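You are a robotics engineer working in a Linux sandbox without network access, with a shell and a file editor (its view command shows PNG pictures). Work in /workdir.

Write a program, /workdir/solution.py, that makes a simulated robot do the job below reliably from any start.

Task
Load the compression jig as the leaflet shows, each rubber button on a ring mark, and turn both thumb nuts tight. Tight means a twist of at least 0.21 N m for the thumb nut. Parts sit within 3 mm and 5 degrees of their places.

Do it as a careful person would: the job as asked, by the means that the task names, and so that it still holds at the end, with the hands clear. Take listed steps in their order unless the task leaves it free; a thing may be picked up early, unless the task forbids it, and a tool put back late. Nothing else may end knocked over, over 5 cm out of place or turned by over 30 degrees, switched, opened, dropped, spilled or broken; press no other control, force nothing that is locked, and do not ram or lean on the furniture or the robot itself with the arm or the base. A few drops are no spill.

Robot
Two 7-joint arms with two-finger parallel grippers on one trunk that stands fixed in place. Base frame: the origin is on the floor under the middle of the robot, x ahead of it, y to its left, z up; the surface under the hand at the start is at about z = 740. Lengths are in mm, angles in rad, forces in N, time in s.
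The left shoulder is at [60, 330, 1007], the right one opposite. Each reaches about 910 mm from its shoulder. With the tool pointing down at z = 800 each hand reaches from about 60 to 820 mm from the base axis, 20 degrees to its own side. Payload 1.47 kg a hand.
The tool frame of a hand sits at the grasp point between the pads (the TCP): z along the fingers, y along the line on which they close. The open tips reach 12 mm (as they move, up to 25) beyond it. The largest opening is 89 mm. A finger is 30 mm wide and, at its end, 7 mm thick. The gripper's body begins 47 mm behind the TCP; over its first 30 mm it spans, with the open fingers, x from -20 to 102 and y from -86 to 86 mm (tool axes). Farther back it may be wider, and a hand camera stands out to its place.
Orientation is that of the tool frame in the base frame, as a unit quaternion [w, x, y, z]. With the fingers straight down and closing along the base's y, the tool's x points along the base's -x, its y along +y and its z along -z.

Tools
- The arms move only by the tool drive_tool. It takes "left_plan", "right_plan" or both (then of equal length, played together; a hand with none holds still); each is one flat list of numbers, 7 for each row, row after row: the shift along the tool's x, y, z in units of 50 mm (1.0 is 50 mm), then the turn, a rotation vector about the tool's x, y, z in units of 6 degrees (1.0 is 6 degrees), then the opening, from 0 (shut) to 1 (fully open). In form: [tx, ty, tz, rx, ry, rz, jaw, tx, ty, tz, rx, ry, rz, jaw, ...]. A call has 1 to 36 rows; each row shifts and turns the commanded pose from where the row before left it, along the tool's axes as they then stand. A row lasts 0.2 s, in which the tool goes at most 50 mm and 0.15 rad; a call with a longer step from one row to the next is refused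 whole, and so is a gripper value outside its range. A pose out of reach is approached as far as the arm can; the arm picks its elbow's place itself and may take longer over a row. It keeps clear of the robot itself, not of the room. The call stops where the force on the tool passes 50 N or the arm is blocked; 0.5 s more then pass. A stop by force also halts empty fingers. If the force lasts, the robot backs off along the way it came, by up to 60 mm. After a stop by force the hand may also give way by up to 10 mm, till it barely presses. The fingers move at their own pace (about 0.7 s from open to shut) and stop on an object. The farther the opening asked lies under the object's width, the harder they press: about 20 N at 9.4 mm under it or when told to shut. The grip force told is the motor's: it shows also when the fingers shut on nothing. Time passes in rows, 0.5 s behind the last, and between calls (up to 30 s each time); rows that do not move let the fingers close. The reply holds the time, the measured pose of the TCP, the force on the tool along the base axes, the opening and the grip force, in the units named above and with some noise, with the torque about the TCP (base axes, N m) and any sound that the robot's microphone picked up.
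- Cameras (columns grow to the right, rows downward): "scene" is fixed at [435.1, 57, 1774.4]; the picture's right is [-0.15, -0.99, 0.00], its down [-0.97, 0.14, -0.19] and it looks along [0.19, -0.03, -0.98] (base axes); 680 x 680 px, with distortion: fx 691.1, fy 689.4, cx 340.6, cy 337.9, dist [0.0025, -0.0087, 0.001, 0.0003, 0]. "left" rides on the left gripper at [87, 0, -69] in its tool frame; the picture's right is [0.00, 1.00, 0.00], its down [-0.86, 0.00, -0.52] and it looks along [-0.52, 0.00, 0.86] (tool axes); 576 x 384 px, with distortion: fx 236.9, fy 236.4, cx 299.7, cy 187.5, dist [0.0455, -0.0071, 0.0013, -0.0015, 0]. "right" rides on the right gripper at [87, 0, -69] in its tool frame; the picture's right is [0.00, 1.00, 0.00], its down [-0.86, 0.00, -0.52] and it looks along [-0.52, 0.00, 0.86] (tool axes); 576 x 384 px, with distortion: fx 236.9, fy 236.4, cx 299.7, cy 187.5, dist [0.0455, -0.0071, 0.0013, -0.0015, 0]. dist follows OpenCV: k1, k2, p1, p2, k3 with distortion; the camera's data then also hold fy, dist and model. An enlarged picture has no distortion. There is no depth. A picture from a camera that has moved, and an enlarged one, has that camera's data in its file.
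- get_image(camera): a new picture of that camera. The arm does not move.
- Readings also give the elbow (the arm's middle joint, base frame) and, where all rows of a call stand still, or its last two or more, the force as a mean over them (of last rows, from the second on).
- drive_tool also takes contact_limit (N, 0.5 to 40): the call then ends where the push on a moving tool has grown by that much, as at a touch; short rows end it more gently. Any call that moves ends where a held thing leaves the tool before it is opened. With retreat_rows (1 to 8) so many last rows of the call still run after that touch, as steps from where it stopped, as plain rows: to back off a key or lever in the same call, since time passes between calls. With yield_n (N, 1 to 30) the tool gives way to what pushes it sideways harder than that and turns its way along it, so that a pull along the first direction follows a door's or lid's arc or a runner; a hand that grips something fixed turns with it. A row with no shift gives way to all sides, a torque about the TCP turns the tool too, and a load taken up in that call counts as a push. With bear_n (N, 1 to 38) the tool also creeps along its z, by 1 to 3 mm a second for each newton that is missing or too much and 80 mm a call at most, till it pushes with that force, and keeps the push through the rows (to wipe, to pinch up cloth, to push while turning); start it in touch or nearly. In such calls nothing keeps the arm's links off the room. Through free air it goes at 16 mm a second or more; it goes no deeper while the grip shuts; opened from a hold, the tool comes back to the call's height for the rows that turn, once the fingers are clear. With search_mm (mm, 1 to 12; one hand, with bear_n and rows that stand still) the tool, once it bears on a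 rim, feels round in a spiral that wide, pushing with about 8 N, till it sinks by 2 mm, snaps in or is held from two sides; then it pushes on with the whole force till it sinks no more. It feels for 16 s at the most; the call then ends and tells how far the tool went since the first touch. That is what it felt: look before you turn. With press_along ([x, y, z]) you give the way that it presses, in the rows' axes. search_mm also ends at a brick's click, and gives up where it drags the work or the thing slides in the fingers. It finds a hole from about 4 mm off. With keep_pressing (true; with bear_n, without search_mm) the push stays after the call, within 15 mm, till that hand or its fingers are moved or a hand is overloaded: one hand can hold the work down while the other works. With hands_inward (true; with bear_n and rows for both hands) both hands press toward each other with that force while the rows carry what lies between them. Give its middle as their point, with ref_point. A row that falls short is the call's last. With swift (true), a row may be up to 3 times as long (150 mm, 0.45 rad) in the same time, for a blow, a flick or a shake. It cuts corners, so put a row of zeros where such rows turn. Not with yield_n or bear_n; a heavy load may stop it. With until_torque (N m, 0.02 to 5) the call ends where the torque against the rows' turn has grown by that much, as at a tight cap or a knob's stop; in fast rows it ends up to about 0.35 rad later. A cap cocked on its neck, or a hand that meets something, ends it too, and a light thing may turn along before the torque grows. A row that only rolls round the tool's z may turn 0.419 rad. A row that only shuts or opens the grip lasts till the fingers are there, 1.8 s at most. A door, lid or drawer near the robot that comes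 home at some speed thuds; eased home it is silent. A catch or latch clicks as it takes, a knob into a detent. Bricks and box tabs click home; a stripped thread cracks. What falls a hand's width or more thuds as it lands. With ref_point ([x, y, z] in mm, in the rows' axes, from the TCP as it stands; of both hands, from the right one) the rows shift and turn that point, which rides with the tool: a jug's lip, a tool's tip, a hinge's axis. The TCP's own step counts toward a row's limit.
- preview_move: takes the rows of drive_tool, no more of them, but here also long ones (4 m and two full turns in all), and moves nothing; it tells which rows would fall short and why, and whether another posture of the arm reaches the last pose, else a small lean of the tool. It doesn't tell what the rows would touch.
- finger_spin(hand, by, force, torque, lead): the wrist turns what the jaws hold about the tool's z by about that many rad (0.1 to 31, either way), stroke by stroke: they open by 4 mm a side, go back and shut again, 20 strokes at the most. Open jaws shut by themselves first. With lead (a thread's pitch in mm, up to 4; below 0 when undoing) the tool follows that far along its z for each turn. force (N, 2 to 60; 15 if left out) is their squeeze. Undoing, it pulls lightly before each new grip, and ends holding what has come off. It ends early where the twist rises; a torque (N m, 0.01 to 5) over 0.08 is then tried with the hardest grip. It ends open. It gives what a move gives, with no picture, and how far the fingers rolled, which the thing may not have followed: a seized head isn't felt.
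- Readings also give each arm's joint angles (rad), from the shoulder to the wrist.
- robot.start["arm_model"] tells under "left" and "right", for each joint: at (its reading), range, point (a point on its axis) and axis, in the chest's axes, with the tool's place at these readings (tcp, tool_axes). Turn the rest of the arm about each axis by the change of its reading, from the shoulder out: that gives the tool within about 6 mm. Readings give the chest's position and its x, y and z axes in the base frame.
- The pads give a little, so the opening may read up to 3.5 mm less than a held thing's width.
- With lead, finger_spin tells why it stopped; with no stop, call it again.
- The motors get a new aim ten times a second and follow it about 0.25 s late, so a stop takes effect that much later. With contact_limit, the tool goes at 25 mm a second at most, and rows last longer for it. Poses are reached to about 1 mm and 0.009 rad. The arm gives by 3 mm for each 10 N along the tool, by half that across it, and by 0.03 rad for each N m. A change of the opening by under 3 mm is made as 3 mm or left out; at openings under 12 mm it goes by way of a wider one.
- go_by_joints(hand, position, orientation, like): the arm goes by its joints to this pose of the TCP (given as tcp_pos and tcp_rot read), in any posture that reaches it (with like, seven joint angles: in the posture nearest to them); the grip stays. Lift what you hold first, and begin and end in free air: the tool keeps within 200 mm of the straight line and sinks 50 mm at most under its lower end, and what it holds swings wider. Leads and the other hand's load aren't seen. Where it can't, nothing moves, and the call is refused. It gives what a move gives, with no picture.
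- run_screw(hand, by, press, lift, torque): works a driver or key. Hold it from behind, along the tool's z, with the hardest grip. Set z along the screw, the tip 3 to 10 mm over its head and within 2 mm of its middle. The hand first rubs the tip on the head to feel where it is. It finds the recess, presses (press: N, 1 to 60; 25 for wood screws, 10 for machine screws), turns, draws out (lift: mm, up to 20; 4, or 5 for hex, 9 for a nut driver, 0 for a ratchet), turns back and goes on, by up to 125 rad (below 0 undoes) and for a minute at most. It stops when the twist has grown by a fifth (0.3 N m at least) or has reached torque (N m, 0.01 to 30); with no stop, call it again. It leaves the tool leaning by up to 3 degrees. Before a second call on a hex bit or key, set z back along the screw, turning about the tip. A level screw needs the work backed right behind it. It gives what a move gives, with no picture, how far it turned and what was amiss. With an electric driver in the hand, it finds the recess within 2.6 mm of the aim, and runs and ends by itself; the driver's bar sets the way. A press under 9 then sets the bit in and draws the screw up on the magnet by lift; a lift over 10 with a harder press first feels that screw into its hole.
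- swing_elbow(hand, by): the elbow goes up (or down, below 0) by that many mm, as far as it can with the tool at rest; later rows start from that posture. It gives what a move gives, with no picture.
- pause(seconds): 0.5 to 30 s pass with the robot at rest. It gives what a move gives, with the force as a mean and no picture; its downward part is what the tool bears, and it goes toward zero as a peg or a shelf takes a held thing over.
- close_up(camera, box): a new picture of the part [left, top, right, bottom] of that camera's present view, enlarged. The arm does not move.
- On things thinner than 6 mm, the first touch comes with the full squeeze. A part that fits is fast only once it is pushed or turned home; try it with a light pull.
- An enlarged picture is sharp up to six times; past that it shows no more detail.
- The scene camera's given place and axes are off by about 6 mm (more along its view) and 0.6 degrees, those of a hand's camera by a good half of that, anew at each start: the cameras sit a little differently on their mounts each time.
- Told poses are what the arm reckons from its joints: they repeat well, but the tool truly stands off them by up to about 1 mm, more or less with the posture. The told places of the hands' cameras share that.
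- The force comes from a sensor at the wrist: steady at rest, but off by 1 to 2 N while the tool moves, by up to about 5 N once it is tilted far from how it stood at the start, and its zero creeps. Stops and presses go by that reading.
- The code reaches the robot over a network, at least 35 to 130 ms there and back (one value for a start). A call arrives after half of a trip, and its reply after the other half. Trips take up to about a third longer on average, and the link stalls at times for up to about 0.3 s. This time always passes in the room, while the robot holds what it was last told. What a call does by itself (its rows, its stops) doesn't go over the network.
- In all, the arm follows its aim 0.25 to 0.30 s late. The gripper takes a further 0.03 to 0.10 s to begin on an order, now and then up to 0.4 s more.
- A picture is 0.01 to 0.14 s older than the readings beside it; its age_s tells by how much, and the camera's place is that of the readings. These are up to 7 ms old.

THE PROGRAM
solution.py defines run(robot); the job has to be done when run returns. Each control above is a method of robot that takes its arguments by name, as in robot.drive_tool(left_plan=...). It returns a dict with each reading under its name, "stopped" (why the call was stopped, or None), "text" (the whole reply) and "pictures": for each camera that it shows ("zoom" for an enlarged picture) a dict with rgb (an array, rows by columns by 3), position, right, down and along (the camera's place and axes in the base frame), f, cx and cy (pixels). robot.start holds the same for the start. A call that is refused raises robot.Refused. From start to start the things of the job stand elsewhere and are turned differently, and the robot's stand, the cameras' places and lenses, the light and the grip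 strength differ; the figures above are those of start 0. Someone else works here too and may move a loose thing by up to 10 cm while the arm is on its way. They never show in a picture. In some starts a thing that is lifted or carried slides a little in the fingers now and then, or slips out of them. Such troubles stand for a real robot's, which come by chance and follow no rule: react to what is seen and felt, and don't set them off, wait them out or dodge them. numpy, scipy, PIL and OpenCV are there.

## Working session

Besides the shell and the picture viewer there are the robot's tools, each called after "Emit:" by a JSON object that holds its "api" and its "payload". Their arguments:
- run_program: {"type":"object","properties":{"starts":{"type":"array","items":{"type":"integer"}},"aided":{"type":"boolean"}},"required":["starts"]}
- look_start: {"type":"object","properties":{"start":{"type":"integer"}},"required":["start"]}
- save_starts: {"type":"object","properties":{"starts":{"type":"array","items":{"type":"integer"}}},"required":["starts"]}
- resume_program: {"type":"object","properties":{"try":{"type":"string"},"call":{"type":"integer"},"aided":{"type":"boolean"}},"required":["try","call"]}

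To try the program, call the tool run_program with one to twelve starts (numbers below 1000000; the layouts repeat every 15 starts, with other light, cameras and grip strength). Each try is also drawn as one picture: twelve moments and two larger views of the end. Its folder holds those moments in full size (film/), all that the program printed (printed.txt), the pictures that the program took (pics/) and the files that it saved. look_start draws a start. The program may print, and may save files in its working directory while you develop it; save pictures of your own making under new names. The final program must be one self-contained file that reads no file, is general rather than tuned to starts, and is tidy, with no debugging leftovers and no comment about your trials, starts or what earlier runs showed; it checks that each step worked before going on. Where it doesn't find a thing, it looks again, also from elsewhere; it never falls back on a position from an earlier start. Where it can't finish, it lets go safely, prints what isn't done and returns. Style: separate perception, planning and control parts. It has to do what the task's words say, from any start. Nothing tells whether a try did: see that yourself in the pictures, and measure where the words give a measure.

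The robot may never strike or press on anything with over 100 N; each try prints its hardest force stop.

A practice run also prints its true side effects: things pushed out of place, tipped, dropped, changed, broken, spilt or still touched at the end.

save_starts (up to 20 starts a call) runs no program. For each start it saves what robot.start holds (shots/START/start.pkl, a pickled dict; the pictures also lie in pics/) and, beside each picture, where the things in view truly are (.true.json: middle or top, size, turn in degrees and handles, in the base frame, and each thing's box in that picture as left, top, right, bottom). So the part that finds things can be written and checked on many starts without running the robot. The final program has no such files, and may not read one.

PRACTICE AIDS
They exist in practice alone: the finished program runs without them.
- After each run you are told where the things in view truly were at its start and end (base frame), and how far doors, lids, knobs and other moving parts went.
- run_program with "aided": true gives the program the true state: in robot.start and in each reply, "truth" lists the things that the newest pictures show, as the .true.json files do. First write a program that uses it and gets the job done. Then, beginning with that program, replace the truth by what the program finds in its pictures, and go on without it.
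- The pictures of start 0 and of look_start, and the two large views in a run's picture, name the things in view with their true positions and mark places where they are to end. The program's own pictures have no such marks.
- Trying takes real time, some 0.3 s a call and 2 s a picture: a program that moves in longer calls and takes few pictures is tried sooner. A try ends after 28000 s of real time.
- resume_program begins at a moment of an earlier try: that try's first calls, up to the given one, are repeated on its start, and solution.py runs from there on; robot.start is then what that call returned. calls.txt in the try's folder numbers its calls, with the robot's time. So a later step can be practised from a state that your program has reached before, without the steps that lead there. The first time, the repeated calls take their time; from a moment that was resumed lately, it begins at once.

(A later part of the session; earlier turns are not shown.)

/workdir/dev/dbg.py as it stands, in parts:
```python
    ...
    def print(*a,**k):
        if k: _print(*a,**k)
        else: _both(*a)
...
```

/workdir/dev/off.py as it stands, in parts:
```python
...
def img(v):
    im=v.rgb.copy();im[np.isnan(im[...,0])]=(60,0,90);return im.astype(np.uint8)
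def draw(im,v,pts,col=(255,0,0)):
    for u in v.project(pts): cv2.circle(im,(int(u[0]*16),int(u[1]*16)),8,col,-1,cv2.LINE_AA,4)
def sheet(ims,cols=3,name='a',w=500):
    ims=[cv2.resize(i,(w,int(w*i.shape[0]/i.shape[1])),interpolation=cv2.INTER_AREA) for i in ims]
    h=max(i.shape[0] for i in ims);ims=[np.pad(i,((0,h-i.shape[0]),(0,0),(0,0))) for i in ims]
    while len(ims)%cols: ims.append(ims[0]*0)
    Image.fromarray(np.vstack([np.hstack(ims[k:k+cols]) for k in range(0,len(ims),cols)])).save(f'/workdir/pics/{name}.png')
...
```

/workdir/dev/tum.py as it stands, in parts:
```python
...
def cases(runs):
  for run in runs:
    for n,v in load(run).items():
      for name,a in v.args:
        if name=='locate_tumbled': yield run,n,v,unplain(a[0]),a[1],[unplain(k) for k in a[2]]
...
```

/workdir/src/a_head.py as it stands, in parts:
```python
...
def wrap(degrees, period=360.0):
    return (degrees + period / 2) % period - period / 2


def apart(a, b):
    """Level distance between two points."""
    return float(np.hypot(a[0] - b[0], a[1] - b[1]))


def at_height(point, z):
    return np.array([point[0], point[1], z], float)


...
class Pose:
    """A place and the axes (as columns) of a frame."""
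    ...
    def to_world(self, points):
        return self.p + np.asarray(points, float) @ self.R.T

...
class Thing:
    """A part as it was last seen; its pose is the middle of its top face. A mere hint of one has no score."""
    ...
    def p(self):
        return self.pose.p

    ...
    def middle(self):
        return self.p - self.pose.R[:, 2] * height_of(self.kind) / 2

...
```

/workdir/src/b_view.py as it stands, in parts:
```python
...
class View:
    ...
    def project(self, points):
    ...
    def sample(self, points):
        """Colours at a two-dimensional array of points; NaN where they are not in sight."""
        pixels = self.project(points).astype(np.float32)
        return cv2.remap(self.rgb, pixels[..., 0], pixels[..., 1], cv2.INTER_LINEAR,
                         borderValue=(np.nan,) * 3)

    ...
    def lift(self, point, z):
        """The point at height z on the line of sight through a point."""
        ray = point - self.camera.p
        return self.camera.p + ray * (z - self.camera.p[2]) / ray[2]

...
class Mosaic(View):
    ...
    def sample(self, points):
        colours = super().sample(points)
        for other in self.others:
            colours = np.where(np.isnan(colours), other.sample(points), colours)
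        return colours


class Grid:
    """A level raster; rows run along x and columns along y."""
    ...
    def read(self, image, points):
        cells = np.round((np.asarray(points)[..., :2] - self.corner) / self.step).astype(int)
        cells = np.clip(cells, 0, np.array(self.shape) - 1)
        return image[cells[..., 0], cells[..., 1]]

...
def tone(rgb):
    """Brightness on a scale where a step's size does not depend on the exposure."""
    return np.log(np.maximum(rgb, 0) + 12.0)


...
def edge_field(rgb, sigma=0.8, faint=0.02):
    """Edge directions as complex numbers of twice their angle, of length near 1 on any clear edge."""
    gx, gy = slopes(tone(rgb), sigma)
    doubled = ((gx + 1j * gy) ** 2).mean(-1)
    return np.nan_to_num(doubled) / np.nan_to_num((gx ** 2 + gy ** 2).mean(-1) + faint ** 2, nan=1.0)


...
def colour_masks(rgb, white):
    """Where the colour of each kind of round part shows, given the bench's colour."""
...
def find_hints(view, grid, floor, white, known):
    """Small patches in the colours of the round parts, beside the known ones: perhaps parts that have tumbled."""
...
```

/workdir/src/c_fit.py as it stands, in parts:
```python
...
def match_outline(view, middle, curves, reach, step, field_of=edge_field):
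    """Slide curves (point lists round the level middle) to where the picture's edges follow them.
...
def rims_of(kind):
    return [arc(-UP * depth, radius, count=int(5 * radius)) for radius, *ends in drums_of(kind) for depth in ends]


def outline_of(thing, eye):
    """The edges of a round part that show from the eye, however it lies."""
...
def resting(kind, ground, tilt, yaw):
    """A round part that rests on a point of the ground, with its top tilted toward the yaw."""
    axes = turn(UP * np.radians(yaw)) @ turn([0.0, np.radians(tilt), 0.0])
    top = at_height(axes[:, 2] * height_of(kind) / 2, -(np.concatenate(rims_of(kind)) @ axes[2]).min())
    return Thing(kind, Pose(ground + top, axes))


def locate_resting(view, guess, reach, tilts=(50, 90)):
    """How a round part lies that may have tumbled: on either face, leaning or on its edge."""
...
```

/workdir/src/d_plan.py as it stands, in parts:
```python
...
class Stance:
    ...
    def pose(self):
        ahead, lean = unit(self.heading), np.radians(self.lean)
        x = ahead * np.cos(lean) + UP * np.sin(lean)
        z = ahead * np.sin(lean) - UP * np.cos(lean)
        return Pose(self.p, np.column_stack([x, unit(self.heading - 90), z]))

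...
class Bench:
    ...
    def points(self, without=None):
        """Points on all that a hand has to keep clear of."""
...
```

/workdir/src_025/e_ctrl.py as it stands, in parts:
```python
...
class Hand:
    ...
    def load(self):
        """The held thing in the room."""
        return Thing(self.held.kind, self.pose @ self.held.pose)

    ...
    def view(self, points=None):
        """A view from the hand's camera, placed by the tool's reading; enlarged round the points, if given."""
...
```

```bash
cd /workdir; sed -n 251,650p src/f_job.py
```

```text
    def grip(self, move, thing, others):
        hand, bench, kind = self.hands[move.side], self.bench, thing.kind
        heading = move.take.heading
        bench.mishaps.append((thing.p, heading))
        heading += wrap(thing.pose.yaw - heading, 180) if kind == "plate" else 0.0
        stance = grasp_stance(thing, heading, move.lean, move.take.draw)
        if any(clearance(stance, hand.boxes, thing_points(other)) < 0.5 for other in others):
            raise Setback(f"something lies too close to the {kind} part")
        hand.follow([within_reach(hand.side, stance.shifted(UP * rise), 3.0) for rise in (45, height_of(kind) + 5)], 16)
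        if hand.feel_to(stance.p, 2.5, 4.0) > 2.5:
            raise Setback(f"a finger met something beside the {kind} part")
        hand.set_opening(0.0)
        if not hand.grips(width_of(kind)):
            raise Setback(f"the jaws did not close on the {kind} part")
        bench.mishaps.pop()
        bench.loose.remove(move.thing)
        hand.held = gripped(thing, hand.stance)
        self.origin = Thing(kind, Pose.level(hand.load.p, heading))
        hand.rise(24.0)
        return hand

    def set_down(self, hand, goal, heading):
        """Stand the held part on what lies at a place, and let go."""
        self.travel(hand, carrying(hand.held, goal.p + UP * (SLIDE + 8), heading))
        hand.lower_to(goal.floor, 2.0, 3.0)
        hand.let_go()
        self.bench.loose.append(goal)
        hand.rise(26.0)

    def set_aside(self, move):
        self.set_down(self.take(move), move.goal, move.put.heading)

    def present(self, hand, top, heading):
        """Hold the part higher than the studs and beside its place, so that the camera sees both."""
        top = at_height(top, self.bench.stud_end(0)[2] + height_of(hand.held.kind) + 14)
        self.travel(hand, within_reach(hand.side, carrying(hand.held, top, heading)))

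    def withdraw(self, hand):
        """Rise straight up until the empty fingers are above the studs."""
        hand.rise(max(self.bench.stud_end(0)[2] + 34 - hand.pose.p[2], 16.0))

    def pull_off(self, hand):
        """Lift the held part gently until it is above the studs; tells whether it came free."""
        height = self.bench.stud_end(0)[2] + 10 - hand.load.floor
        return height < 2 or hand.feel_to(hand.pose.p + UP * height, 2.5, 10.0) > -4

    def seat_button(self, hand, slot, heading):
        bench = self.bench
        self.present(hand, bench.seat(slot).p - (14 + hand.stance.lean) * unit(heading), heading)
        deck = bench.deck(slot.level)
        free = [other.along for other in button_slots(slot.level) if other not in bench.filled]
        marks = np.concatenate([column(deck.along(mark), MARK_RADIUS + 8, deck.p[2], deck.p[2]) for mark in free])
        view = hand.look(np.concatenate([marks, column(hand.load.p, 22, hand.load.floor, hand.load.p[2])]))
        self.sight_load(hand, view)
        circles = tuple(circle for circle in MARK_CIRCLES if circle.along in free)
        seen, share = locate_marks(view, deck, 7, (0,), (3, 3, 0, 0, 0, 1), circles)
        if share < 0.35:
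            raise Setback("the ring mark does not show")
        stance = carrying(hand.held, seen.along(slot.along, BUTTON.height), heading)
        above = within_reach(hand.side, replace(stance, p=at_height(stance.p, hand.pose.p[2])), 3.0)
        hand.follow([above, stance.shifted(UP * (SLIDE + 8))], 14)
        if hand.feel_to(stance.p, 2.0, 3.0) > SLIDE:
            raise Setback("the button met something on its way down")
        hand.let_go()

    def aim_at_stud(self, hand, slot, heading):
        """Measure the held part against a stud's end, and stand with it right above its place."""
        bench = self.bench
        if slot.kind == "plate":
            heading += wrap(bench.jig.yaw - heading, 180)
            along = max(STUDS, key=lambda stud: bench.stud_end(stud) @ unit(heading))
            self.present(hand, bench.seat(slot).p + (44 + 4 * self.variation) * bench.jig.R[:, 1], heading)
            self.sight_load(hand, hand.look())
            heading += wrap(hand.stance.heading - hand.load.pose.yaw, 180)
            end = bench.stud_end(along)
            view = hand.look(column(end, 22, end[2] - 18, end[2]))
        else:
            along = slot.along
            self.present(hand, bench.seat(slot).p - (18 + 0.4 * hand.stance.lean) * unit(heading), heading)
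            end, load = bench.stud_end(along), hand.load
            view = hand.look(np.concatenate([column(load.p, 20, load.floor - 4, load.p[2]),
                                             column(end, 13, end[2] - 18, end[2])]))
            self.sight_load(hand, view)
        self.sight_stud(view, along)
        stance = carrying(hand.held, at_height(bench.seat(slot).p, end[2] + height_of(slot.kind) + 6), heading)
        for height in (4.0, 0.0):       # the second, short move takes out what the first one missed by
            hand.follow([stance.shifted(UP * height)], 6.0)

    def thread_on(self, hand, slot, heading):
        """Bring a spacer or a plate over the studs and lower it to its seat."""
        end, floor = self.bench.stud_end(0)[2], self.bench.seat(slot).floor
        for _ in range(2):
            self.aim_at_stud(hand, slot, heading)
            if any(hand.lower_to(end - 6, 1.5, limit) < 2.0 for limit in (5.0, 9.0)) or hand.seek_stud():
                break
            if not self.pull_off(hand):
                break
        else:
            raise Setback(f"the {slot.kind} does not go onto the stud")
        if not any(hand.lower_to(floor, 3.5, limit) < SLIDE for limit in (7.0, 7.0, 10.0, 13.0)):
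            raise Setback(f"the {slot.kind} does not go down to its seat")
        hand.let_go()

    def start_nut(self, hand, slot, heading):
        """Set a nut over its stud's end and give it its first turns."""
        end = self.bench.stud_end(slot.along)[2]
        for _ in range(2):
            self.aim_at_stud(hand, slot, heading)
            hand.lower_to(end - 9, 1.0, 3.0)
            entered = hand.load.floor < end - 1.8 or hand.seek_stud()
            if entered and hand.load.floor > end - 7.5 or not self.pull_off(hand):
                break
        else:
            raise Setback("the nut does not go over its stud")
        self.bench.gaps[slot] = min(hand.load.floor, end - 3) - self.bench.deck(slot.level).p[2]
        hand.held = None
        self.spin(slot, LONGEST_SPIN)

    def fill(self, slot):
        """Bring a part to a slot, by way of a nearer place if no one grip serves at both ends."""
        bench = self.bench
        self.clear_deck()
        if not bench.lying(slot.kind):
            self.survey()
        if not bench.lying(slot.kind):
            bench.loose.append(self.search(slot.kind))
        for _ in range(4):
            if move := plan_filling(bench, slot):
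                break
            self.ease(plan_easing(bench, slot), bench.lying(slot.kind))
        else:
            raise Setback(f"no {slot.kind} part can be brought to the jig")
        hand = self.take(move)
        ways = {"spacer": self.thread_on, "plate": self.thread_on, "nut": self.start_nut}
        ways.get(slot.kind, self.seat_button)(hand, slot, move.put.heading)
        bench.filled.add(slot)
        self.withdraw(hand)

    def spin(self, slot, angle):
        """Turn the nut between the jaws; tells how far it went and whether it is tight."""
        hand = self.hands[slot.side]
        reply = self.link.call("finger_spin", hand=hand.side, by=float(angle), lead=PITCH, torque=TWIST)
        hand.opening = hand.width
        rolled = float(reply["fingers rolled"])
        self.bench.gaps[slot] -= PITCH * rolled / (2 * np.pi)
        return rolled, "torque" in (reply["stopped"] or "")

    def sight_nut(self, slot):
        """Stand over a nut on its stud and measure its place and height."""
        hand, nut = self.hands[slot.side], self.bench.seat(slot)
        hand.opening = open_for("nut") + 6
        stance = grasp_stance(nut, outward(hand.side, nut.p), 0.0)
        above = within_reach(hand.side, stance.shifted(UP * 26 - 6 * unit(stance.heading)))
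        if apart(hand.pose.p, nut.p) < 12:
            hand.follow([above], 12.0)
        else:
            self.travel(hand, above)
        view = hand.look(column(nut.p, 25, nut.floor, nut.p[2] + 4))
        pose, score = locate_round_part(view, "nut", nut.pose, 9, (4, 4, 4, 0, 0, 0))
        if score < 0.4:
            raise Setback("the nut does not show on its stud")
        self.bench.gaps[slot] += pose.p[2] - nut.p[2]
        return Thing("nut", pose)

    def turn_nut(self, slot, nut, angle):
        hand = self.hands[slot.side]
        stance = grasp_stance(nut, outward(hand.side, nut.p), 0.0)
        hand.follow([stance.shifted(UP * 17), stance], 6.0)
        outcome = self.spin(slot, angle)
        hand.rise(22.0)
        return outcome

    # Parts that have tumbled, or lie in a tight place

    def dislodge(self, thing, part=None):
        """Tip a part over or bring it into the open. Either way, it has to be looked for afresh."""
        part = part or self.examine(self.hands["left" if thing.p[1] > 0 else "right"], thing)
        if not (part.on_edge and self.topple(thing, part) or self.pluck(thing, part)):
            self.bench.doubted[thing] = None
            raise Setback(f"no finger can get at the {part.kind} part")
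        raise Setback(f"the {part.kind} part lay awkwardly and has been moved")

    def topple(self, thing, part):
        """Tip a part from its edge onto its face, if there is room for that."""
        side, stroke = plan_topple(self.bench, thing, part)
        if side:
            hand = self.hands[side]
            self.approach(hand, stroke[0], 0.0)
            if hand.feel_to(stroke[1].p, 4.0, 4.0) < 3.0:
                hand.feel_to(stroke[3].p, 3.0, 6.0)
            hand.rise(30.0)
        return bool(side)

    def pluck(self, thing, part):
        """Carry a part into the open just as it lies, if there is a grip for that."""
        side, take, put = plan_pluck(self.bench, thing, part)
        if side:
            hand = self.hands[side]
            self.approach(hand, take.shifted(UP * 45), PLUCK_OPENING)
            hand.feel_to(take.p, 3.0, 4.0)
            hand.set_opening(0.0)
            hand.feel_to(take.p + UP * 45, 5.0, 8.0)
            boxes = np.concatenate([hand.boxes, [((-26, -16, 10), (26, 16, 48))]])
            hand.follow(route(side, hand.stance, put.shifted(UP * 30), boxes, self.bench.points(without=thing)), 20.0)
            hand.feel_to(put.p, 2.5, 3.0)
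            hand.set_opening(PLUCK_OPENING)
            hand.rise(35.0)
        return bool(side)

    def flip(self, hand):
        """Take the held nut, which is collar up, to an open place and turn it over there, a quarter turn at a time."""
        spot, heading = plan_flip(self.bench, hand.load, hand.side)
        if not spot:
            raise Setback("there is no room to turn the nut over")
        self.set_down(hand, spot, heading)
        for sweep in quarter_turns(spot, heading):
            hand.follow(sweep[-2:0:-1], 10.0)
            hand.feel_to(sweep[0].p, 2.5, 3.0)
            hand.set_opening(0.0)
            hand.follow(sweep[1:-1], 8.0)
            hand.feel_to(sweep[-1].p, 1.5, 3.0)
            hand.set_opening(open_for("nut"))
        hand.rise(30.0)
        raise Setback("the nut lay collar up and has been turned over")

    def ease(self, move, things):
        """Set one of the things aside by a move; with none, dislodge the first of them."""
        if move:
            return self.set_aside(move)
        if things[0].kind == "plate":
            raise Setback("no plate can be gripped")
        self.dislodge(things[0])

    # The steps

    def clear_deck(self):
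        """Set aside what lies loose on the jig."""
        bench = self.bench
        while strays := bench.strays():
            self.ease(plan_aside(bench, strays), strays)

    def fill_all(self, slots):
        for slot in slots:
            if slot not in self.bench.filled:
                self.fill(slot)

    def draw_near(self):
        """Clear a lane and draw the jig by its studs until the hands can stand upright over them."""
        bench = self.bench
        for _ in range(12):
            if nut_margin(bench.jig) > LEAST_MARGIN - 1:
                return
            self.survey()
            shift = plan_drag(bench)
            lane = lane_of(bench.jig, shift)
            if not in_lane(bench, lane):
                self.drag(shift)
                self.inspect(self.hands["left"])
            while blocking := in_lane(bench, lane):
                self.ease(plan_aside(bench, blocking, lane), blocking)
        raise Setback("the jig does not come within reach")

    def drag(self, shift):
        hands = self.hands.values()
        for hand in hands:
            stance = stud_stance(self.bench, hand.side)
            hand.opening = 28.0
            self.move_to(hand, stance.shifted(UP * 50))
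            if hand.feel_to(stance.p, 5.0, 5.0) > 4:
                raise Setback("a finger met something beside a stud")
        self.set_openings(0.0)
        if not all(hand.grips(2 * STUD_RADIUS) for hand in hands):
            raise Setback("the jaws did not close on the studs")
        starts = {hand: hand.pose.p for hand in hands}
        for share in (0.3, 0.7, 1.0):
            plans = {hand.side: hand.shift_rows(starts[hand] + share * shift - hand.pose.p, 3.0) for hand in hands}
            self.link.drive(plans, contact_limit=20)
        moved = np.mean([hand.pose.p - starts[hand] for hand in hands], axis=0)
        self.bench.jig = self.bench.jig.shifted(at_height(moved, 0.0))
        self.set_openings(28.0)
        for hand in hands:
            self.withdraw(hand)

    def set_openings(self, opening):
        for hand in self.hands.values():
            hand.opening = opening
        self.link.drive({side: hand.still_rows(1) for side, hand in self.hands.items()})

    def load_layer(self, level):
        """Spacers, buttons and, once a look has borne these out, the plate."""
        bench = self.bench
        slots = spacer_slots(level) + button_slots(level)
        for _ in range(3):
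            self.fill_all(slots)
            self.inspect(self.hands["left"])
            if bench.filled >= set(slots):
                break
        else:
            raise Setback(f"the {LAYERS[level]} layer does not come right")
        self.fill_all([Slot("plate", level)])
        if locate_marks(self.sight_jig(self.hands["left"]), bench.deck(level + 1), 3)[1] < 0.5:
            bench.filled.remove(Slot("plate", level))
            raise Setback("the plate does not lie on its buttons")

    def fit_nut(self, slot):
        """Put a nut on its stud and run it down to the top plate."""
        self.fill_all([slot])
        for _ in range(5):
            nut = self.sight_nut(slot)
            gap = self.bench.gaps[slot]
            if gap < 1.0 or self.turn_nut(slot, nut, min(2 * np.pi * (gap - 0.3) / PITCH, LONGEST_SPIN))[1]:
                return
        raise Setback("the nut does not run down its stud")

    def tighten(self):
        """Turn the higher nut just past the other, so that the plates stay level, until neither gives any more."""
        gaps, tight = self.bench.gaps, set()
        for _ in range(40):
            slot = max(set(NUT_SLOTS.values()) - tight, key=gaps.get)
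            nut = self.sight_nut(slot)
            travel = gaps[slot] - min(gaps.values()) + LEAPFROG
            rolled, firm = self.turn_nut(slot, nut, 2 * np.pi * min(travel / PITCH, 1.0))
            tight = tight if rolled < 0.6 else set()
            tight |= {slot} if firm else set()
            if len(tight) == len(NUT_SLOTS):
                return
        raise Setback("the nuts do not get tight")

    def proceed(self):
        """Do whatever is still to be done."""
        bench = self.bench
        if not self.ready:
            self.find_jig()
        if bench.level == 0:
            self.fill_all(spacer_slots(0))
        while bench.level < len(LAYERS):
            self.draw_near()
            self.load_layer(bench.level)
        for slot in NUT_SLOTS.values():
            self.fit_nut(slot)
        self.tighten()
        self.park_both()

    # Keeping on

    def free_hands(self):
        for hand in self.hands.values():
            holds = hand.held and hand.grips(width_of(hand.held.kind))
            if holds and (not self.bench.on_jig(hand.load) or self.pull_off(hand)):
                self.set_down(hand, self.origin, self.origin.pose.yaw)
            elif hand.opening == 0:
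                hand.held = None
                hand.set_opening(min(max(hand.width + 2 * JAW_PLAY, 20.0), WIDE_OPEN))
        self.park_both()

    def recover(self):
        """Free the hands and look at everything afresh."""
        self.free_hands()
        if self.ready:
            self.inspect(self.hands["right" if self.setbacks % 2 else "left"])
            self.survey()

    def work(self):
        """Tells whether the job got done."""
        most_filled = stalled = 0
        while stalled < PATIENCE:
            try:
                if self.setbacks:
                    self.recover()
                self.proceed()
                return True
            except Setback as setback:
                print("Setback:", setback)
                self.setbacks += 1
                stalled = 1 if len(self.bench.filled) > most_filled else stalled + 1
                most_filled = max(most_filled, len(self.bench.filled))
        return False

    def give_up(self):
        """Leave things safely, and say what is not done."""
        for _ in range(3):
            with suppress(Setback):
                self.free_hands()
                break
        missing = [f"{self.bench.wanting(kind)} {kind}" for kind in KIT if self.bench.wanting(kind)]
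        print("Not done: the nuts are not tight; parts not in the jig:", ", ".join(missing) or "none")


def run(robot):
    job = Job(robot)
    if not job.work():
        job.give_up()
```

```bash
cd /workdir; cat dev/tum.py dev/off.py dev/ed.py dev/rs.py dev/x5.py dev/x6.py dev/dbg.py
```

```text
exec(open('/workdir/dev/off.py').read())
def cases(runs):
  for run in runs:
    for n,v in load(run).items():
      for name,a in v.args:
        if name=='locate_tumbled': yield run,n,v,unplain(a[0]),a[1],[unplain(k) for k in a[2]]
if __name__=='__main__':
  ims=[]
  for run,n,v,g,white,known in cases(sys.argv[1:]):
    if run.startswith('033') and n>100: continue
    r=locate_tumbled(v,g,white,known);im=img(v)
    if r:
        for c in outline_of(r,v.camera.p): draw(im,v,c)
    ims.append(label(im[:,96:480].copy(),'%s #%d %s '%(run[-4:],n,g.kind[:3])+('t%.0f q%.2f'%(r.pose.tilt,r.score) if r else 'none')))
  sheet(ims,5,w=280)
import pickle,glob,json,sys,time
from PIL import Image
exec(compile(''.join(open(f).read() for f in sorted(glob.glob('/workdir/src/*.py'))),'sol','exec'))
np.set_printoptions(precision=2,suppress=True,linewidth=200)
def load(run,hide=True):
    out={}
    for l in pickle.load(open(f'/workdir/runs/{run}/log.pkl','rb')):
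        v=View.__new__(View);v.rgb=l['rgb'].astype(np.float32);h,w=v.rgb.shape[:2]
        if 'hid' in l: v.rgb[np.unpackbits(l['hid']).reshape(h,w)>0]=np.nan
        v.told=Pose(*l['told']);v.focal=l['focal'];v.centre=l['centre'];v.dist=l['dist'];v.mount=l['mount'];v.stand_at(v.told)
        v.tool=Pose(*l['tool']);v.width=l['width'];v.side=l['side'];v.mount=l['mount'];v.white=l.get('white');v.args=l['args'];out[l['n']]=v
        if 'hid' not in l and hide: v.hide(finger_solids(v.tool,v.width,1.2))
    return out
def img(v):
    im=v.rgb.copy();im[np.isnan(im[...,0])]=(60,0,90);return im.astype(np.uint8)
def draw(im,v,pts,col=(255,0,0)):
    for u in v.project(pts): cv2.circle(im,(int(u[0]*16),int(u[1]*16)),8,col,-1,cv2.LINE_AA,4)
def sheet(ims,cols=3,name='a',w=500):
    ims=[cv2.resize(i,(w,int(w*i.shape[0]/i.shape[1])),interpolation=cv2.INTER_AREA) for i in ims]
    h=max(i.shape[0] for i in ims);ims=[np.pad(i,((0,h-i.shape[0]),(0,0),(0,0))) for i in ims]
    while len(ims)%cols: ims.append(ims[0]*0)
    Image.fromarray(np.vstack([np.hstack(ims[k:k+cols]) for k in range(0,len(ims),cols)])).save(f'/workdir/pics/{name}.png')
def label(im,t): cv2.putText(im,str(t),(4,20),0,.6,(255,255,0),2);return im

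def unplain(x):
    if isinstance(x,tuple) and x and isinstance(x[0],str):
        if x[0]=='Pose': return Pose(x[1],x[2])
        if x[0]=='Thing': return Thing(x[1],Pose(x[2],x[3]))
        if x[0]=='Grid': return Grid(*x[1:])
        if x[0]=='Circles': return tuple(Circle(*c) for c in x[1])
    return x
def sub(path, old, new):
    path='/workdir/src/'+path
    s=open(path).read()
    assert s.count(old)==1, (path, old, s.count(old))
    open(path,'w').write(s.replace(old,new))
def between(path, a, b, new):
    path='/workdir/src/'+path
    s=open(path).read()
    assert s.count(a)==1, (path,a,s.count(a))
    i=s.index(a); j=len(s) if b is None else s.index(b,i)
    open(path,'w').write(s[:i]+new+s[j:])
    return s[i:j]
A,B,C,P,E,J='a_head.py','b_view.py','c_fit.py','d_plan.py','e_ctrl.py','f_job.py'
"""rs.py RUN:CALL:LEVEL ... -> dev/x_state.py : job state for a resume at a moment with empty hands (picked by the start's time)."""
import sys,re,json,glob,numpy as np
num=lambda s:[float(x) for x in re.findall(r'-?\d+\.?\d*',s)]
out=[]
for arg in sys.argv[1:]:
    run,call,level=arg.split(':');call=int(call)
    d='/workdir/runs/'+run
    n=0;jig=base=cal=None;mounts={};side=None;t=0
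    for l in open(d+'/log.txt'):
        m=re.match(r'  #(\d+)',l)
        if m: n=int(m.group(1))
        if n>call: break
        m=re.match(r'  #\d+ \w+ \w t(\d+)',l)
        if m: t=int(m.group(1))
        m=re.match(r'  #\d+ look (\w)',l)
        if m: side={'l':'left','r':'right'}[m.group(1)]
        if base is None and 'survey_bench' in l: base=num(re.search(r'bas\([^)]*\)',l).group(0))
        if 'calibrate_mount' in l:
            v=num(l);mounts[side]=v[:3]+[x/1000 for x in v[3:6]];cal=v[6:10];jig=cal
        if '= locate_jig' in l and float(l.split('q')[-1])>.4: jig=num(l)[:4]
    out.append(dict(t=t,mounts=mounts,jig=jig,shift=[cal[0]-base[0],cal[1]-base[1],0],level=int(level)))
open('/workdir/dev/x_state.py','w').write('\n_STS='+repr(out)+'''
_init1=Job.__init__
class _R:
    def __init__(s,r):
        s.r=r;P={k:r.get_image(camera=k)['pictures'][k] for k in('left','right','scene')}
        s.start=dict(r.pause(seconds=0.5));s.start['pictures']=P
    def __getattr__(s,k): return getattr(s.r,k)
def _init2(self,robot):
    r=_R(robot);_init1(self,r)
    _ST=min(_STS,key=lambda s:abs(s['t']-r.start['time']))
    for s,m in _ST['mounts'].items():
        hand=self.hands[s];hand.mount=np.array(m);hand.calibrated=True
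        hand.opening=0.0 if hand.reading('finger_force')>5 else hand.width
    self.scene_mount[:3]=View(self.link.lenses['scene']).told.R.T@np.array(_ST['shift'],float)
    self.bench.jig=Pose.level([*_ST['jig'][:2],756.0],_ST['jig'][3])
    for k in range(_ST['level']): self.bench.filled|=set(spacer_slots(k)+button_slots(k)+[Slot('plate',k)])
    self.free_hands()
    for hand in self.hands.values(): hand.white=bench_colour(self.sight_jig(hand),self.bench.jig.p)
    self.ready=True;self.setbacks=2
Job.__init__=_init2
''')

# fault injection: let go of the held part at random moments of a carry
_follow0=Hand.follow
_rng=np.random.default_rng()
_drops=[0]
def _follow(self,stances,step=36.0):
    if self.held and _drops[0]<9 and _rng.random()<(0.10 if len(stances)<3 else 0.25):
        rows=self.rows(stances,step)+self.still_rows(2)
        k=int(_rng.integers(0,max(len(rows)-3,1)));_drops[0]+=1
        rows=[list(r) for r in rows[:k+3]]
        for r in rows[k:]: r[6]=(self.width+9)/WIDE_OPEN
        kind=self.held.kind
        self.link.drive({self.side:rows})
        self.set_opening(0.0)
        self.link.picture('scene')
        t=self.link.readings.get('truth') or []
        print('DROP',kind,self.load.p.round(),' | '.join('%s %s t%s'%(x['name'][:7],list(map(int,x['centre'])),x.get('tilt')) for x in t if 8<abs(x.get('tilt') or 0)<172 and any(k in x['name'] for k in('button','spacer','nut','steel'))))
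        self.check_hold()
    return _follow0(self,stances,step)
Hand.follow=_follow

# stop once the present layer is loaded
def _proceed(self):
    b=self.bench
    if not hasattr(self,'_lv'): self._lv=b.level
    self.fill_all(spacer_slots(self._lv)+(button_slots(self._lv) if self._lv==1 else []))
    self.park_both()
Job.proceed=_proceed


# ---- practice-only logging ----
import pickle as _pk, time as _time
np.set_printoptions(precision=2,suppress=True,linewidth=200)
_TR=[];_LOG=[];_N=[0];_F=open('log.txt','w');_T=[0]
def _p(*a): print(*a,file=_F,flush=True)
_print=print
def _both(*a): _print('#%d'%_N[0],*a);_p('!!',*a)
_call0=Link.call
def _call(self,name,**a):
    r=_call0(self,name,**a);_N[0]+=1
    if r.get('truth'): _TR.append((_N[0],name,r['truth']))
    if 'left_tcp_pos' in r and name not in('get_image','close_up'):
        sides=[k[:-5] for k in a if k.endswith('_plan')] or ([a['hand']] if 'hand' in a else ['left','right'])
        extra={k[:50]:str(v)[:230] for k,v in r.items() if k not in('text','pictures','truth','arm_model','time') and v is not None and not k.startswith(('left_','right_','chest')) and 'joints allow' not in k and not k.startswith('stopped in')}
        for h in sides:
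            n=len(a.get(h+'_plan',[]))//7
            _p('  #%d %s %s t%.0f n%d'%(_N[0],name[:5],h[0],r['time'],n),np.array(r[h+'_tcp_pos']),'F',r[h+'_force'],'T',r[h+'_wrist_torque'],'w',r[h+'_gripper_width'],r[h+'_finger_force'],'j4,7',r[h+'_joint angles'][2],r[h+'_joint angles'][6],{k:v for k,v in a.items() if not k.endswith('_plan')} or '',extra or '')
    return r
Link.call=_call
_look0=Hand.view
def _look(self,*a,**k):
    v=_look0(self,*a,**k)
    _LOG.append(dict(n=_N[0],side=self.side,rgb=np.nan_to_num(v.rgb).astype(np.uint8),white=self.white,told=(v.told.p,v.told.R),focal=v.focal,centre=v.centre,dist=v.dist,mount=self.mount,tool=(self.pose.p,self.pose.R),width=self.width,args=[]))
    _p('  #%d look %s f%.0f'%(_N[0],self.side[0],v.focal[0]))
    return v
Hand.view=_look
def _plain(x):
    if isinstance(x,Pose): return ('Pose',x.p,x.R)
    if isinstance(x,Thing): return ('Thing',x.kind,x.pose.p,x.pose.R)
    if isinstance(x,list): return [_plain(y) for y in x]
    if isinstance(x,Grid): return ('Grid',np.array(x.middle),x.half,x.step)
    if isinstance(x,tuple) and x and isinstance(x[0],Circle): return ('Circles',[(c.along,c.radius,c.look) for c in x])
    return x
_depth=[0]
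def _spy(name,show):
    f=globals()[name]
    def g(*a,**k):
        _depth[0]+=1
        try: r=f(*a,**k)
        finally: _depth[0]-=1
        if not _depth[0]:
            _p('    =',name,*show(a,r))
            if _LOG and isinstance(a[0],View) and not isinstance(a[0],Mosaic): _LOG[-1]['args'].append((name,[_plain(x) for x in a[1:]]))
        return r
    globals()[name]=g
def _d(g,p): return (g.inverse()@p).p,np.degrees(turn_vector(g.R.T@p.R))
def _ts(ts): return ' '.join('%s(%.0f,%.0f)%.2f'%(t.kind[:3],*t.p[:2],t.score) for t in ts)
def _m(m): return [None] if not m else ['%s %s(%d,%d)>(%d,%d) l%d h%d/%d d%d r%.1f/%.1f'%(m.side[0],m.thing.kind,*m.thing.p[:2],*m.goal.p[:2],m.lean,m.take.heading,m.put.heading,m.take.draw,m.take.room,m.put.room)]
_spy('locate_marks',lambda a,r:(r[0].p,*_d(a[1],r[0]),'q%.2f'%r[1]))
_spy('locate_round_part',lambda a,r:(a[1],r[0].p,*_d(a[2],r[0]),'q%.2f'%r[1]))
_spy('locate_jig',lambda a,r:(r[0].p,'%.1f'%r[0].yaw,*_d(a[1],r[0]),'q%.2f'%r[1]))
_spy('locate_held_part',lambda a,r:(a[1].kind,r[0].p,*_d(a[1].pose,r[0]),'q%.2f'%r[1]))
_spy('locate_plate',lambda a,r:(r[0].p,*_d(a[1],r[0]),'q%.2f'%r[1]))
_spy('locate_stud',lambda a,r:(r[0],r[0]-a[1],'q%.2f'%r[1]))
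_spy('locate_resting',lambda a,r:(r.kind,r.p,'tilt %.0f yaw %.0f q%.2f'%(r.pose.tilt,bearing(r.pose.R[:,2]),r.score)))
_spy('locate_upright',lambda a,r:(_ts([r[0]] if r[0] else []),'|',_ts(r[1])))
_spy('locate_tumbled',lambda a,r:(a[1].kind,a[1].p,)+((r.middle,'tilt %.0f yaw %.0f q%.2f'%(r.pose.tilt,bearing(r.pose.R[:,2]),r.score)) if r else (None,)))
_spy('plan_pluck',lambda a,r:(r[0],*[(s.p,round(s.heading),s.lean) for s in r[1:] if s]))
_spy('plan_topple',lambda a,r:(r[0],*[(s.p,round(s.heading),s.lean) for s in (r[1] or [])[1:4:2]]))
_spy('find_hints',lambda a,r:(_ts(r),))
_spy('spacer_score',lambda a,r:('q%.2f'%r,))
_spy('find_kind',lambda a,r:(_ts(r),))
_spy('find_round_parts',lambda a,r:(_ts(r),))
_spy('survey_bench',lambda a,r:(_ts([t for t in r.things if t.score]+[t for t in r.things if not t.score][:3]),))
_spy('calibrate_mount',lambda a,r:(r[0][:3],r[0][3:]*1000,r[1].p,r[1].yaw,r[2]))
_spy('plan_filling',lambda a,r:_m(r));_spy('plan_aside',lambda a,r:_m(r));_spy('plan_drag',lambda a,r:(r,))
_JOB=[]
_init0=Job.__init__
def _init(self,robot): _init0(self,robot);_JOB.append(self)
Job.__init__=_init
_run0=run
def run(robot):
    global print
    t=_time.time()
    def print(*a,**k):
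        if k: _print(*a,**k)
        else: _both(*a)
    try: _run0(robot)
    finally:
        _pk.dump(_LOG,open('log.pkl','wb'));_pk.dump(_TR,open('truth.pkl','wb'));_print('real %.0f s, cpu %.0f s'%(_time.time()-t,_time.process_time()))
```

```bash
cd /workdir; cat > dev/ver.py <<'EOF'
exec(open('/workdir/dev/tum.py').read().split("if __name__")[0])
def stats(view,part,white):
    z=part.middle[2]
    flat=np.array([view.lift(p,z) for p in part.pose.to_world(np.concatenate(rims_of(part.kind)))])
    hull=cv2.convexHull(flat[:,:2].astype(np.float32))[:,0]
    grid=Grid(part.middle,32,0.5)
    m=np.zeros(grid.shape,np.uint8);cv2.fillConvexPoly(m,np.round((hull-grid.corner)/grid.step).astype(np.int32)[:,::-1].copy(),1)
    rgb=view.sample(grid.points(z))
    d=(ndimage.distance_transform_edt(m)-ndimage.distance_transform_edt(1-m))*grid.step
    masks=colour_masks(rgb,white)
    own=masks[part.kind]|(masks['black'] if part.kind=='spacer' else False)
    ins=d>1.2;out=(d<-1.5)&(d>-4)
    off=grid.points(z)-part.middle;ang=np.degrees(np.arctan2(off[...,1],off[...,0]))
    t=tone(rgb);con=[]
    for a in range(0,360,20):
        s=abs(wrap(ang-a))<10
        con.append(abs(np.nanmean(t[s&ins&(d<3.5)],0)-np.nanmean(t[s&out],0)).max())
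    return own[ins].mean(),own[out].mean(),np.nanmean((rgb/white)[ins]),np.sort(con)[[2,5,9]]
runs=sys.argv[1:]
for run,n,v,g,white,known in cases(runs):
    hints=find_hints(v,Grid(g.p,70,0.7),g.floor,white,known)
    starts=sorted((h for h in hints if apart(h.p,g.p)<40 and (h.kind==g.kind or g.kind=='spacer' and h.kind=='black')),key=lambda h:apart(h.p,g.p))[:3]+[g]*(g.kind=='spacer')
    print(run,n,g.kind,g.p)
    for s in starts:
        r=locate_resting(v,Thing(g.kind,Pose(at_height(s.p,g.p[2]))),14,(35,52,70,90))
        print('    ',s.kind,s.p[:2],'->',r.middle[:2],'t%.0f q%.2f'%(r.pose.tilt,r.score),'in %.2f out %.2f br %.2f'%stats(v,r,white)[:3],stats(v,r,white)[3])
EOF
ls runs/*/log.pkl | tail -22; python dev/ver.py 032_start4029 031_start4024 033_start4034 034_start4011 029_start4022 029_start4034 2>&1 | grep -v Warn | head -120
```

```text
runs/023_start4029/log.pkl
runs/025_start4005/log.pkl
runs/025_start4011/log.pkl
runs/025_start4022/log.pkl
runs/025_start4023/log.pkl
runs/025_start4024/log.pkl
runs/025_start4029/log.pkl
runs/025_start4031/log.pkl
runs/025_start4034/log.pkl
runs/028_start4029/log.pkl
runs/029_start4022/log.pkl
runs/029_start4034/log.pkl
runs/030_start4011/log.pkl
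runs/030_start4022/log.pkl
runs/030_start4024/log.pkl
runs/030_start4029/log.pkl
runs/030_start4031/log.pkl
runs/030_start4034/log.pkl
runs/031_start4024/log.pkl
runs/032_start4029/log.pkl
runs/033_start4034/log.pkl
runs/034_start4011/log.pkl
032_start4029 20 spacer [ 776.06 -442.19  749.4 ]
     spacer [ 776.06 -442.19] -> [ 781.63 -442.28] t90 q0.25 in 0.01 out 0.01 br 0.75 [0.02 0.03 0.03]
032_start4029 30 spacer [677.18 -42.76 749.4 ]
     spacer [677.18 -42.76] -> [677.7  -42.18] t90 q0.57 in 0.82 out 0.03 br 0.49 [0.36 0.53 0.77]
032_start4029 53 spacer [626.  -41.9 749.4]
     spacer [629.84 -44.78] -> [626.79 -44.16] t35 q0.34 in 0.83 out 0.09 br 0.55 [0.12 0.19 0.29]
     spacer [626.  -41.9] -> [626.75 -44.16] t35 q0.34 in 0.83 out 0.09 br 0.55 [0.12 0.19 0.3 ]
032_start4029 66 spacer [851.04  43.57 749.4 ]
     spacer [851.04  43.57] -> [850.6   41.44] t90 q0.59 in 0.58 out 0.48 br 0.57 [0.09 0.17 0.28]
032_start4029 76 spacer [847.99   7.46 749.4 ]
     spacer [850.78  -6.38] -> [841.25   7.79] t90 q0.37 in 0.26 out 0.48 br 0.81 [0.03 0.08 0.24]
     spacer [869.26  -1.53] -> [855.09 -12.53] t90 q0.45 in 0.97 out 0.38 br 0.57 [0.1  0.14 0.48]
     spacer [847.99   7.46] -> [850.65  -6.71] t90 q0.47 in 0.92 out 0.52 br 0.54 [0.07 0.12 0.49]
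032_start4029 86 spacer [593.28 137.93 749.4 ]
     spacer [594.42 132.63] -> [581.63 122.01] t90 q0.54 in 0.04 out 0.31 br 1.09 [0.02 0.04 0.31]
     spacer [593.28 137.93] -> [581.47 127.33] t90 q0.51 in 0.05 out 0.39 br 1.05 [0.02 0.03 0.06]
032_start4029 106 spacer [527.75 242.52 749.4 ]
     spacer [527.75 242.52] -> [525.83 245.23] t90 q0.36 in 0.14 out 0.00 br 0.76 [0.01 0.05 0.36]
032_start4029 116 spacer [553.51 123.   749.4 ]
     spacer [553.51 123.  ] -> [566.05 128.68] t90 q0.36 in 0.01 out 0.48 br 0.84 [0.03 0.07 0.25]
032_start4029 126 spacer [585.35 142.51 749.4 ]
     spacer [585.35 142.51] -> [572.58 135.98] t90 q0.55 in 0.04 out 0.28 br 0.99 [0.05 0.07 0.27]
032_start4029 145 spacer [548.38 139.58 749.4 ]
     spacer [582.99 144.99] -> [573.02 157.13] t90 q0.58 in 0.59 out 0.49 br 0.36 [0.17 0.3  0.36]
     spacer [548.38 139.58] -> [534.21 135.84] t90 q0.41 in 0.03 out 0.01 br 0.78 [0.03 0.05 0.06]
031_start4024 20 spacer [732.54 -91.42 765.4 ]
     spacer [733.97 -95.18] -> [731.27 -94.04] t0 q0.78 in 0.97 out 0.22 br 0.52 [0.22 0.3  0.35]
     spacer [732.54 -91.42] -> [731.23 -93.97] t0 q0.78 in 0.97 out 0.23 br 0.52 [0.21 0.3  0.35]
033_start4034 20 red [ 575.8  -455.31  752.5 ]
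     red [ 578.67 -460.87] -> [ 577.69 -459.73] t0 q0.40 in 0.74 out 0.00 br 0.49 [0.09 0.37 0.45]
033_start4034 33 red [ 693.  -108.   752.5]
     red [ 692.36 -106.29] -> [ 692.49 -106.59] t52 q0.76 in 1.00 out 0.00 br 0.41 [0.68 1.02 1.19]
033_start4034 94 red [ 578.92 -455.65  752.5 ]
     red [ 578.7 -459.5] -> [ 577.47 -461.86] t70 q0.33 in 0.81 out 0.00 br 0.52 [0.11 0.39 0.45]
033_start4034 131 red [ 578.53 -456.11  752.5 ]
     red [ 578.6  -460.27] -> [ 580.73 -461.01] t70 q0.33 in 0.84 out 0.00 br 0.49 [0.24 0.4  0.8 ]
033_start4034 168 red [ 577.25 -454.99  752.5 ]
     red [ 577.37 -458.14] -> [ 576.07 -455.78] t35 q0.33 in 0.65 out 0.00 br 0.58 [0.06 0.12 0.41]
033_start4034 205 red [ 579.06 -456.    752.5 ]
     red [ 578.86 -460.89] -> [ 591.82 -462.79] t90 q0.36 in 0.49 out 0.31 br 0.63 [0.04 0.13 0.3 ]
033_start4034 242 red [ 577.65 -455.69  752.5 ]
     red [ 578.17 -458.84] -> [ 576.82 -460.87] t70 q0.31 in 0.83 out 0.00 br 0.50 [0.16 0.38 0.52]
033_start4034 279 red [ 577.9  -455.56  752.5 ]
     red [ 578.2  -458.68] -> [ 580.16 -459.25] t70 q0.33 in 0.83 out 0.00 br 0.49 [0.25 0.35 0.81]
033_start4034 316 red [ 578.92 -456.08  752.5 ]
     red [ 578.89 -460.64] -> [ 578.6  -459.87] t0 q0.37 in 0.76 out 0.00 br 0.59 [0.07 0.31 0.51]
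033_start4034 353 red [ 577.19 -454.98  752.5 ]
     red [ 577.31 -458.48] -> [ 579.58 -458.79] t70 q0.36 in 0.79 out 0.00 br 0.51 [0.26 0.41 0.66]
033_start4034 390 red [ 578.42 -455.61  752.5 ]
     red [ 578.64 -460.2 ] -> [ 591.26 -457.4 ] t90 q0.35 in 0.51 out 0.32 br 0.60 [0.05 0.12 0.34]
033_start4034 427 red [ 578.62 -455.52  752.5 ]
     red [ 578.62 -459.72] -> [ 580.69 -460.6 ] t70 q0.33 in 0.81 out 0.00 br 0.51 [0.24 0.38 0.8 ]
034_start4011 17 red [672.   56.  752.5]
     red [675.05  57.52] -> [674.89  57.3 ] t52 q0.82 in 1.00 out 0.00 br 0.40 [0.92 0.97 0.99]
```

```bash
cd /workdir; cat > dev/ver2.py <<'EOF'
exec(open('/workdir/dev/tum.py').read().split("if __name__")[0])
ims=[]
for run,n,v,g,white,known in cases(['032_start4029']):
    if n not in(53,30): continue
    tr=[]
    for yaw in range(0,180,3):
        part=resting(g.kind,at_height(g.p,g.floor),90,yaw)
        top,score=match_outline(v,part.p,outline_of(part,v.camera.p),14,0.45,lambda rgb: edge_field(rgb,0.9,0.03))
        tr.append((score,yaw,Thing(g.kind,Pose(top,part.pose.R))))
    print([(y,round(s,2)) for s,y,_ in tr])
    s,y,r=max(tr,key=lambda e:e[0]);print(n,s,y,r.middle)
    u=v.project(r.middle).astype(int)
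    im=img(v);a=im[u[1]-70:u[1]+70,u[0]-70:u[0]+70].copy()
    for c in outline_of(r,v.camera.p): draw(im,v,c)
    ims+=[a,im[u[1]-70:u[1]+70,u[0]-70:u[0]+70].copy()]
ims=[cv2.resize(i,None,fx=3,fy=3,interpolation=cv2.INTER_CUBIC) for i in ims]
sheet(ims,4,w=350)
tr=pickle.load(open('runs/032_start4029/truth.pkl','rb'))
for n,name,t in tr:
    if n in (30,53): print(n,[(x['name'],x['centre'],x.get('tilt')) for x in t if 'spacer' in x['name']])
EOF
python dev/ver2.py
```

```text
[(0, 0.57), (3, 0.59), (6, 0.56), (9, 0.47), (12, 0.4), (15, 0.35), (18, 0.3), (21, 0.26), (24, 0.23), (27, 0.22), (30, 0.18), (33, 0.15), (36, 0.13), (39, 0.1), (42, 0.09), (45, 0.09), (48, 0.08), (51, 0.08), (54, 0.08), (57, 0.07), (60, 0.07), (63, 0.08), (66, 0.06), (69, 0.07), (72, 0.07), (75, 0.06), (78, 0.09), (81, 0.1), (84, 0.11), (87, 0.13), (90, 0.14), (93, 0.14), (96, 0.15), (99, 0.15), (102, 0.15), (105, 0.14), (108, 0.13), (111, 0.12), (114, 0.12), (117, 0.12), (120, 0.11), (123, 0.11), (126, 0.11), (129, 0.13), (132, 0.09), (135, 0.07), (138, 0.07), (141, 0.08), (144, 0.08), (147, 0.12), (150, 0.17), (153, 0.19), (156, 0.19), (159, 0.25), (162, 0.24), (165, 0.27), (168, 0.34), (171, 0.41), (174, 0.47), (177, 0.49)]
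30 0.5890986919403076 3 [677.74 -42.23 752.  ]
[(0, 0.11), (3, 0.13), (6, 0.14), (9, 0.13), (12, 0.1), (15, 0.11), (18, 0.11), (21, 0.11), (24, 0.11), (27, 0.11), (30, 0.12), (33, 0.12), (36, 0.12), (39, 0.13), (42, 0.11), (45, 0.13), (48, 0.14), (51, 0.2), (54, 0.22), (57, 0.22), (60, 0.22), (63, 0.29), (66, 0.3), (69, 0.28), (72, 0.23), (75, 0.19), (78, 0.21), (81, 0.21), (84, 0.21), (87, 0.2), (90, 0.21), (93, 0.22), (96, 0.22), (99, 0.23), (102, 0.23), (105, 0.24), (108, 0.24), (111, 0.25), (114, 0.23), (117, 0.2), (120, 0.18), (123, 0.18), (126, 0.17), (129, 0.16), (132, 0.15), (135, 0.17), (138, 0.18), (141, 0.24), (144, 0.31), (147, 0.39), (150, 0.45), (153, 0.42), (156, 0.35), (159, 0.26), (162, 0.21), (165, 0.18), (168, 0.17), (171, 0.16), (174, 0.12), (177, 0.13)]
53 0.4494916796684265 150 [625.81 -43.51 752.  ]
```

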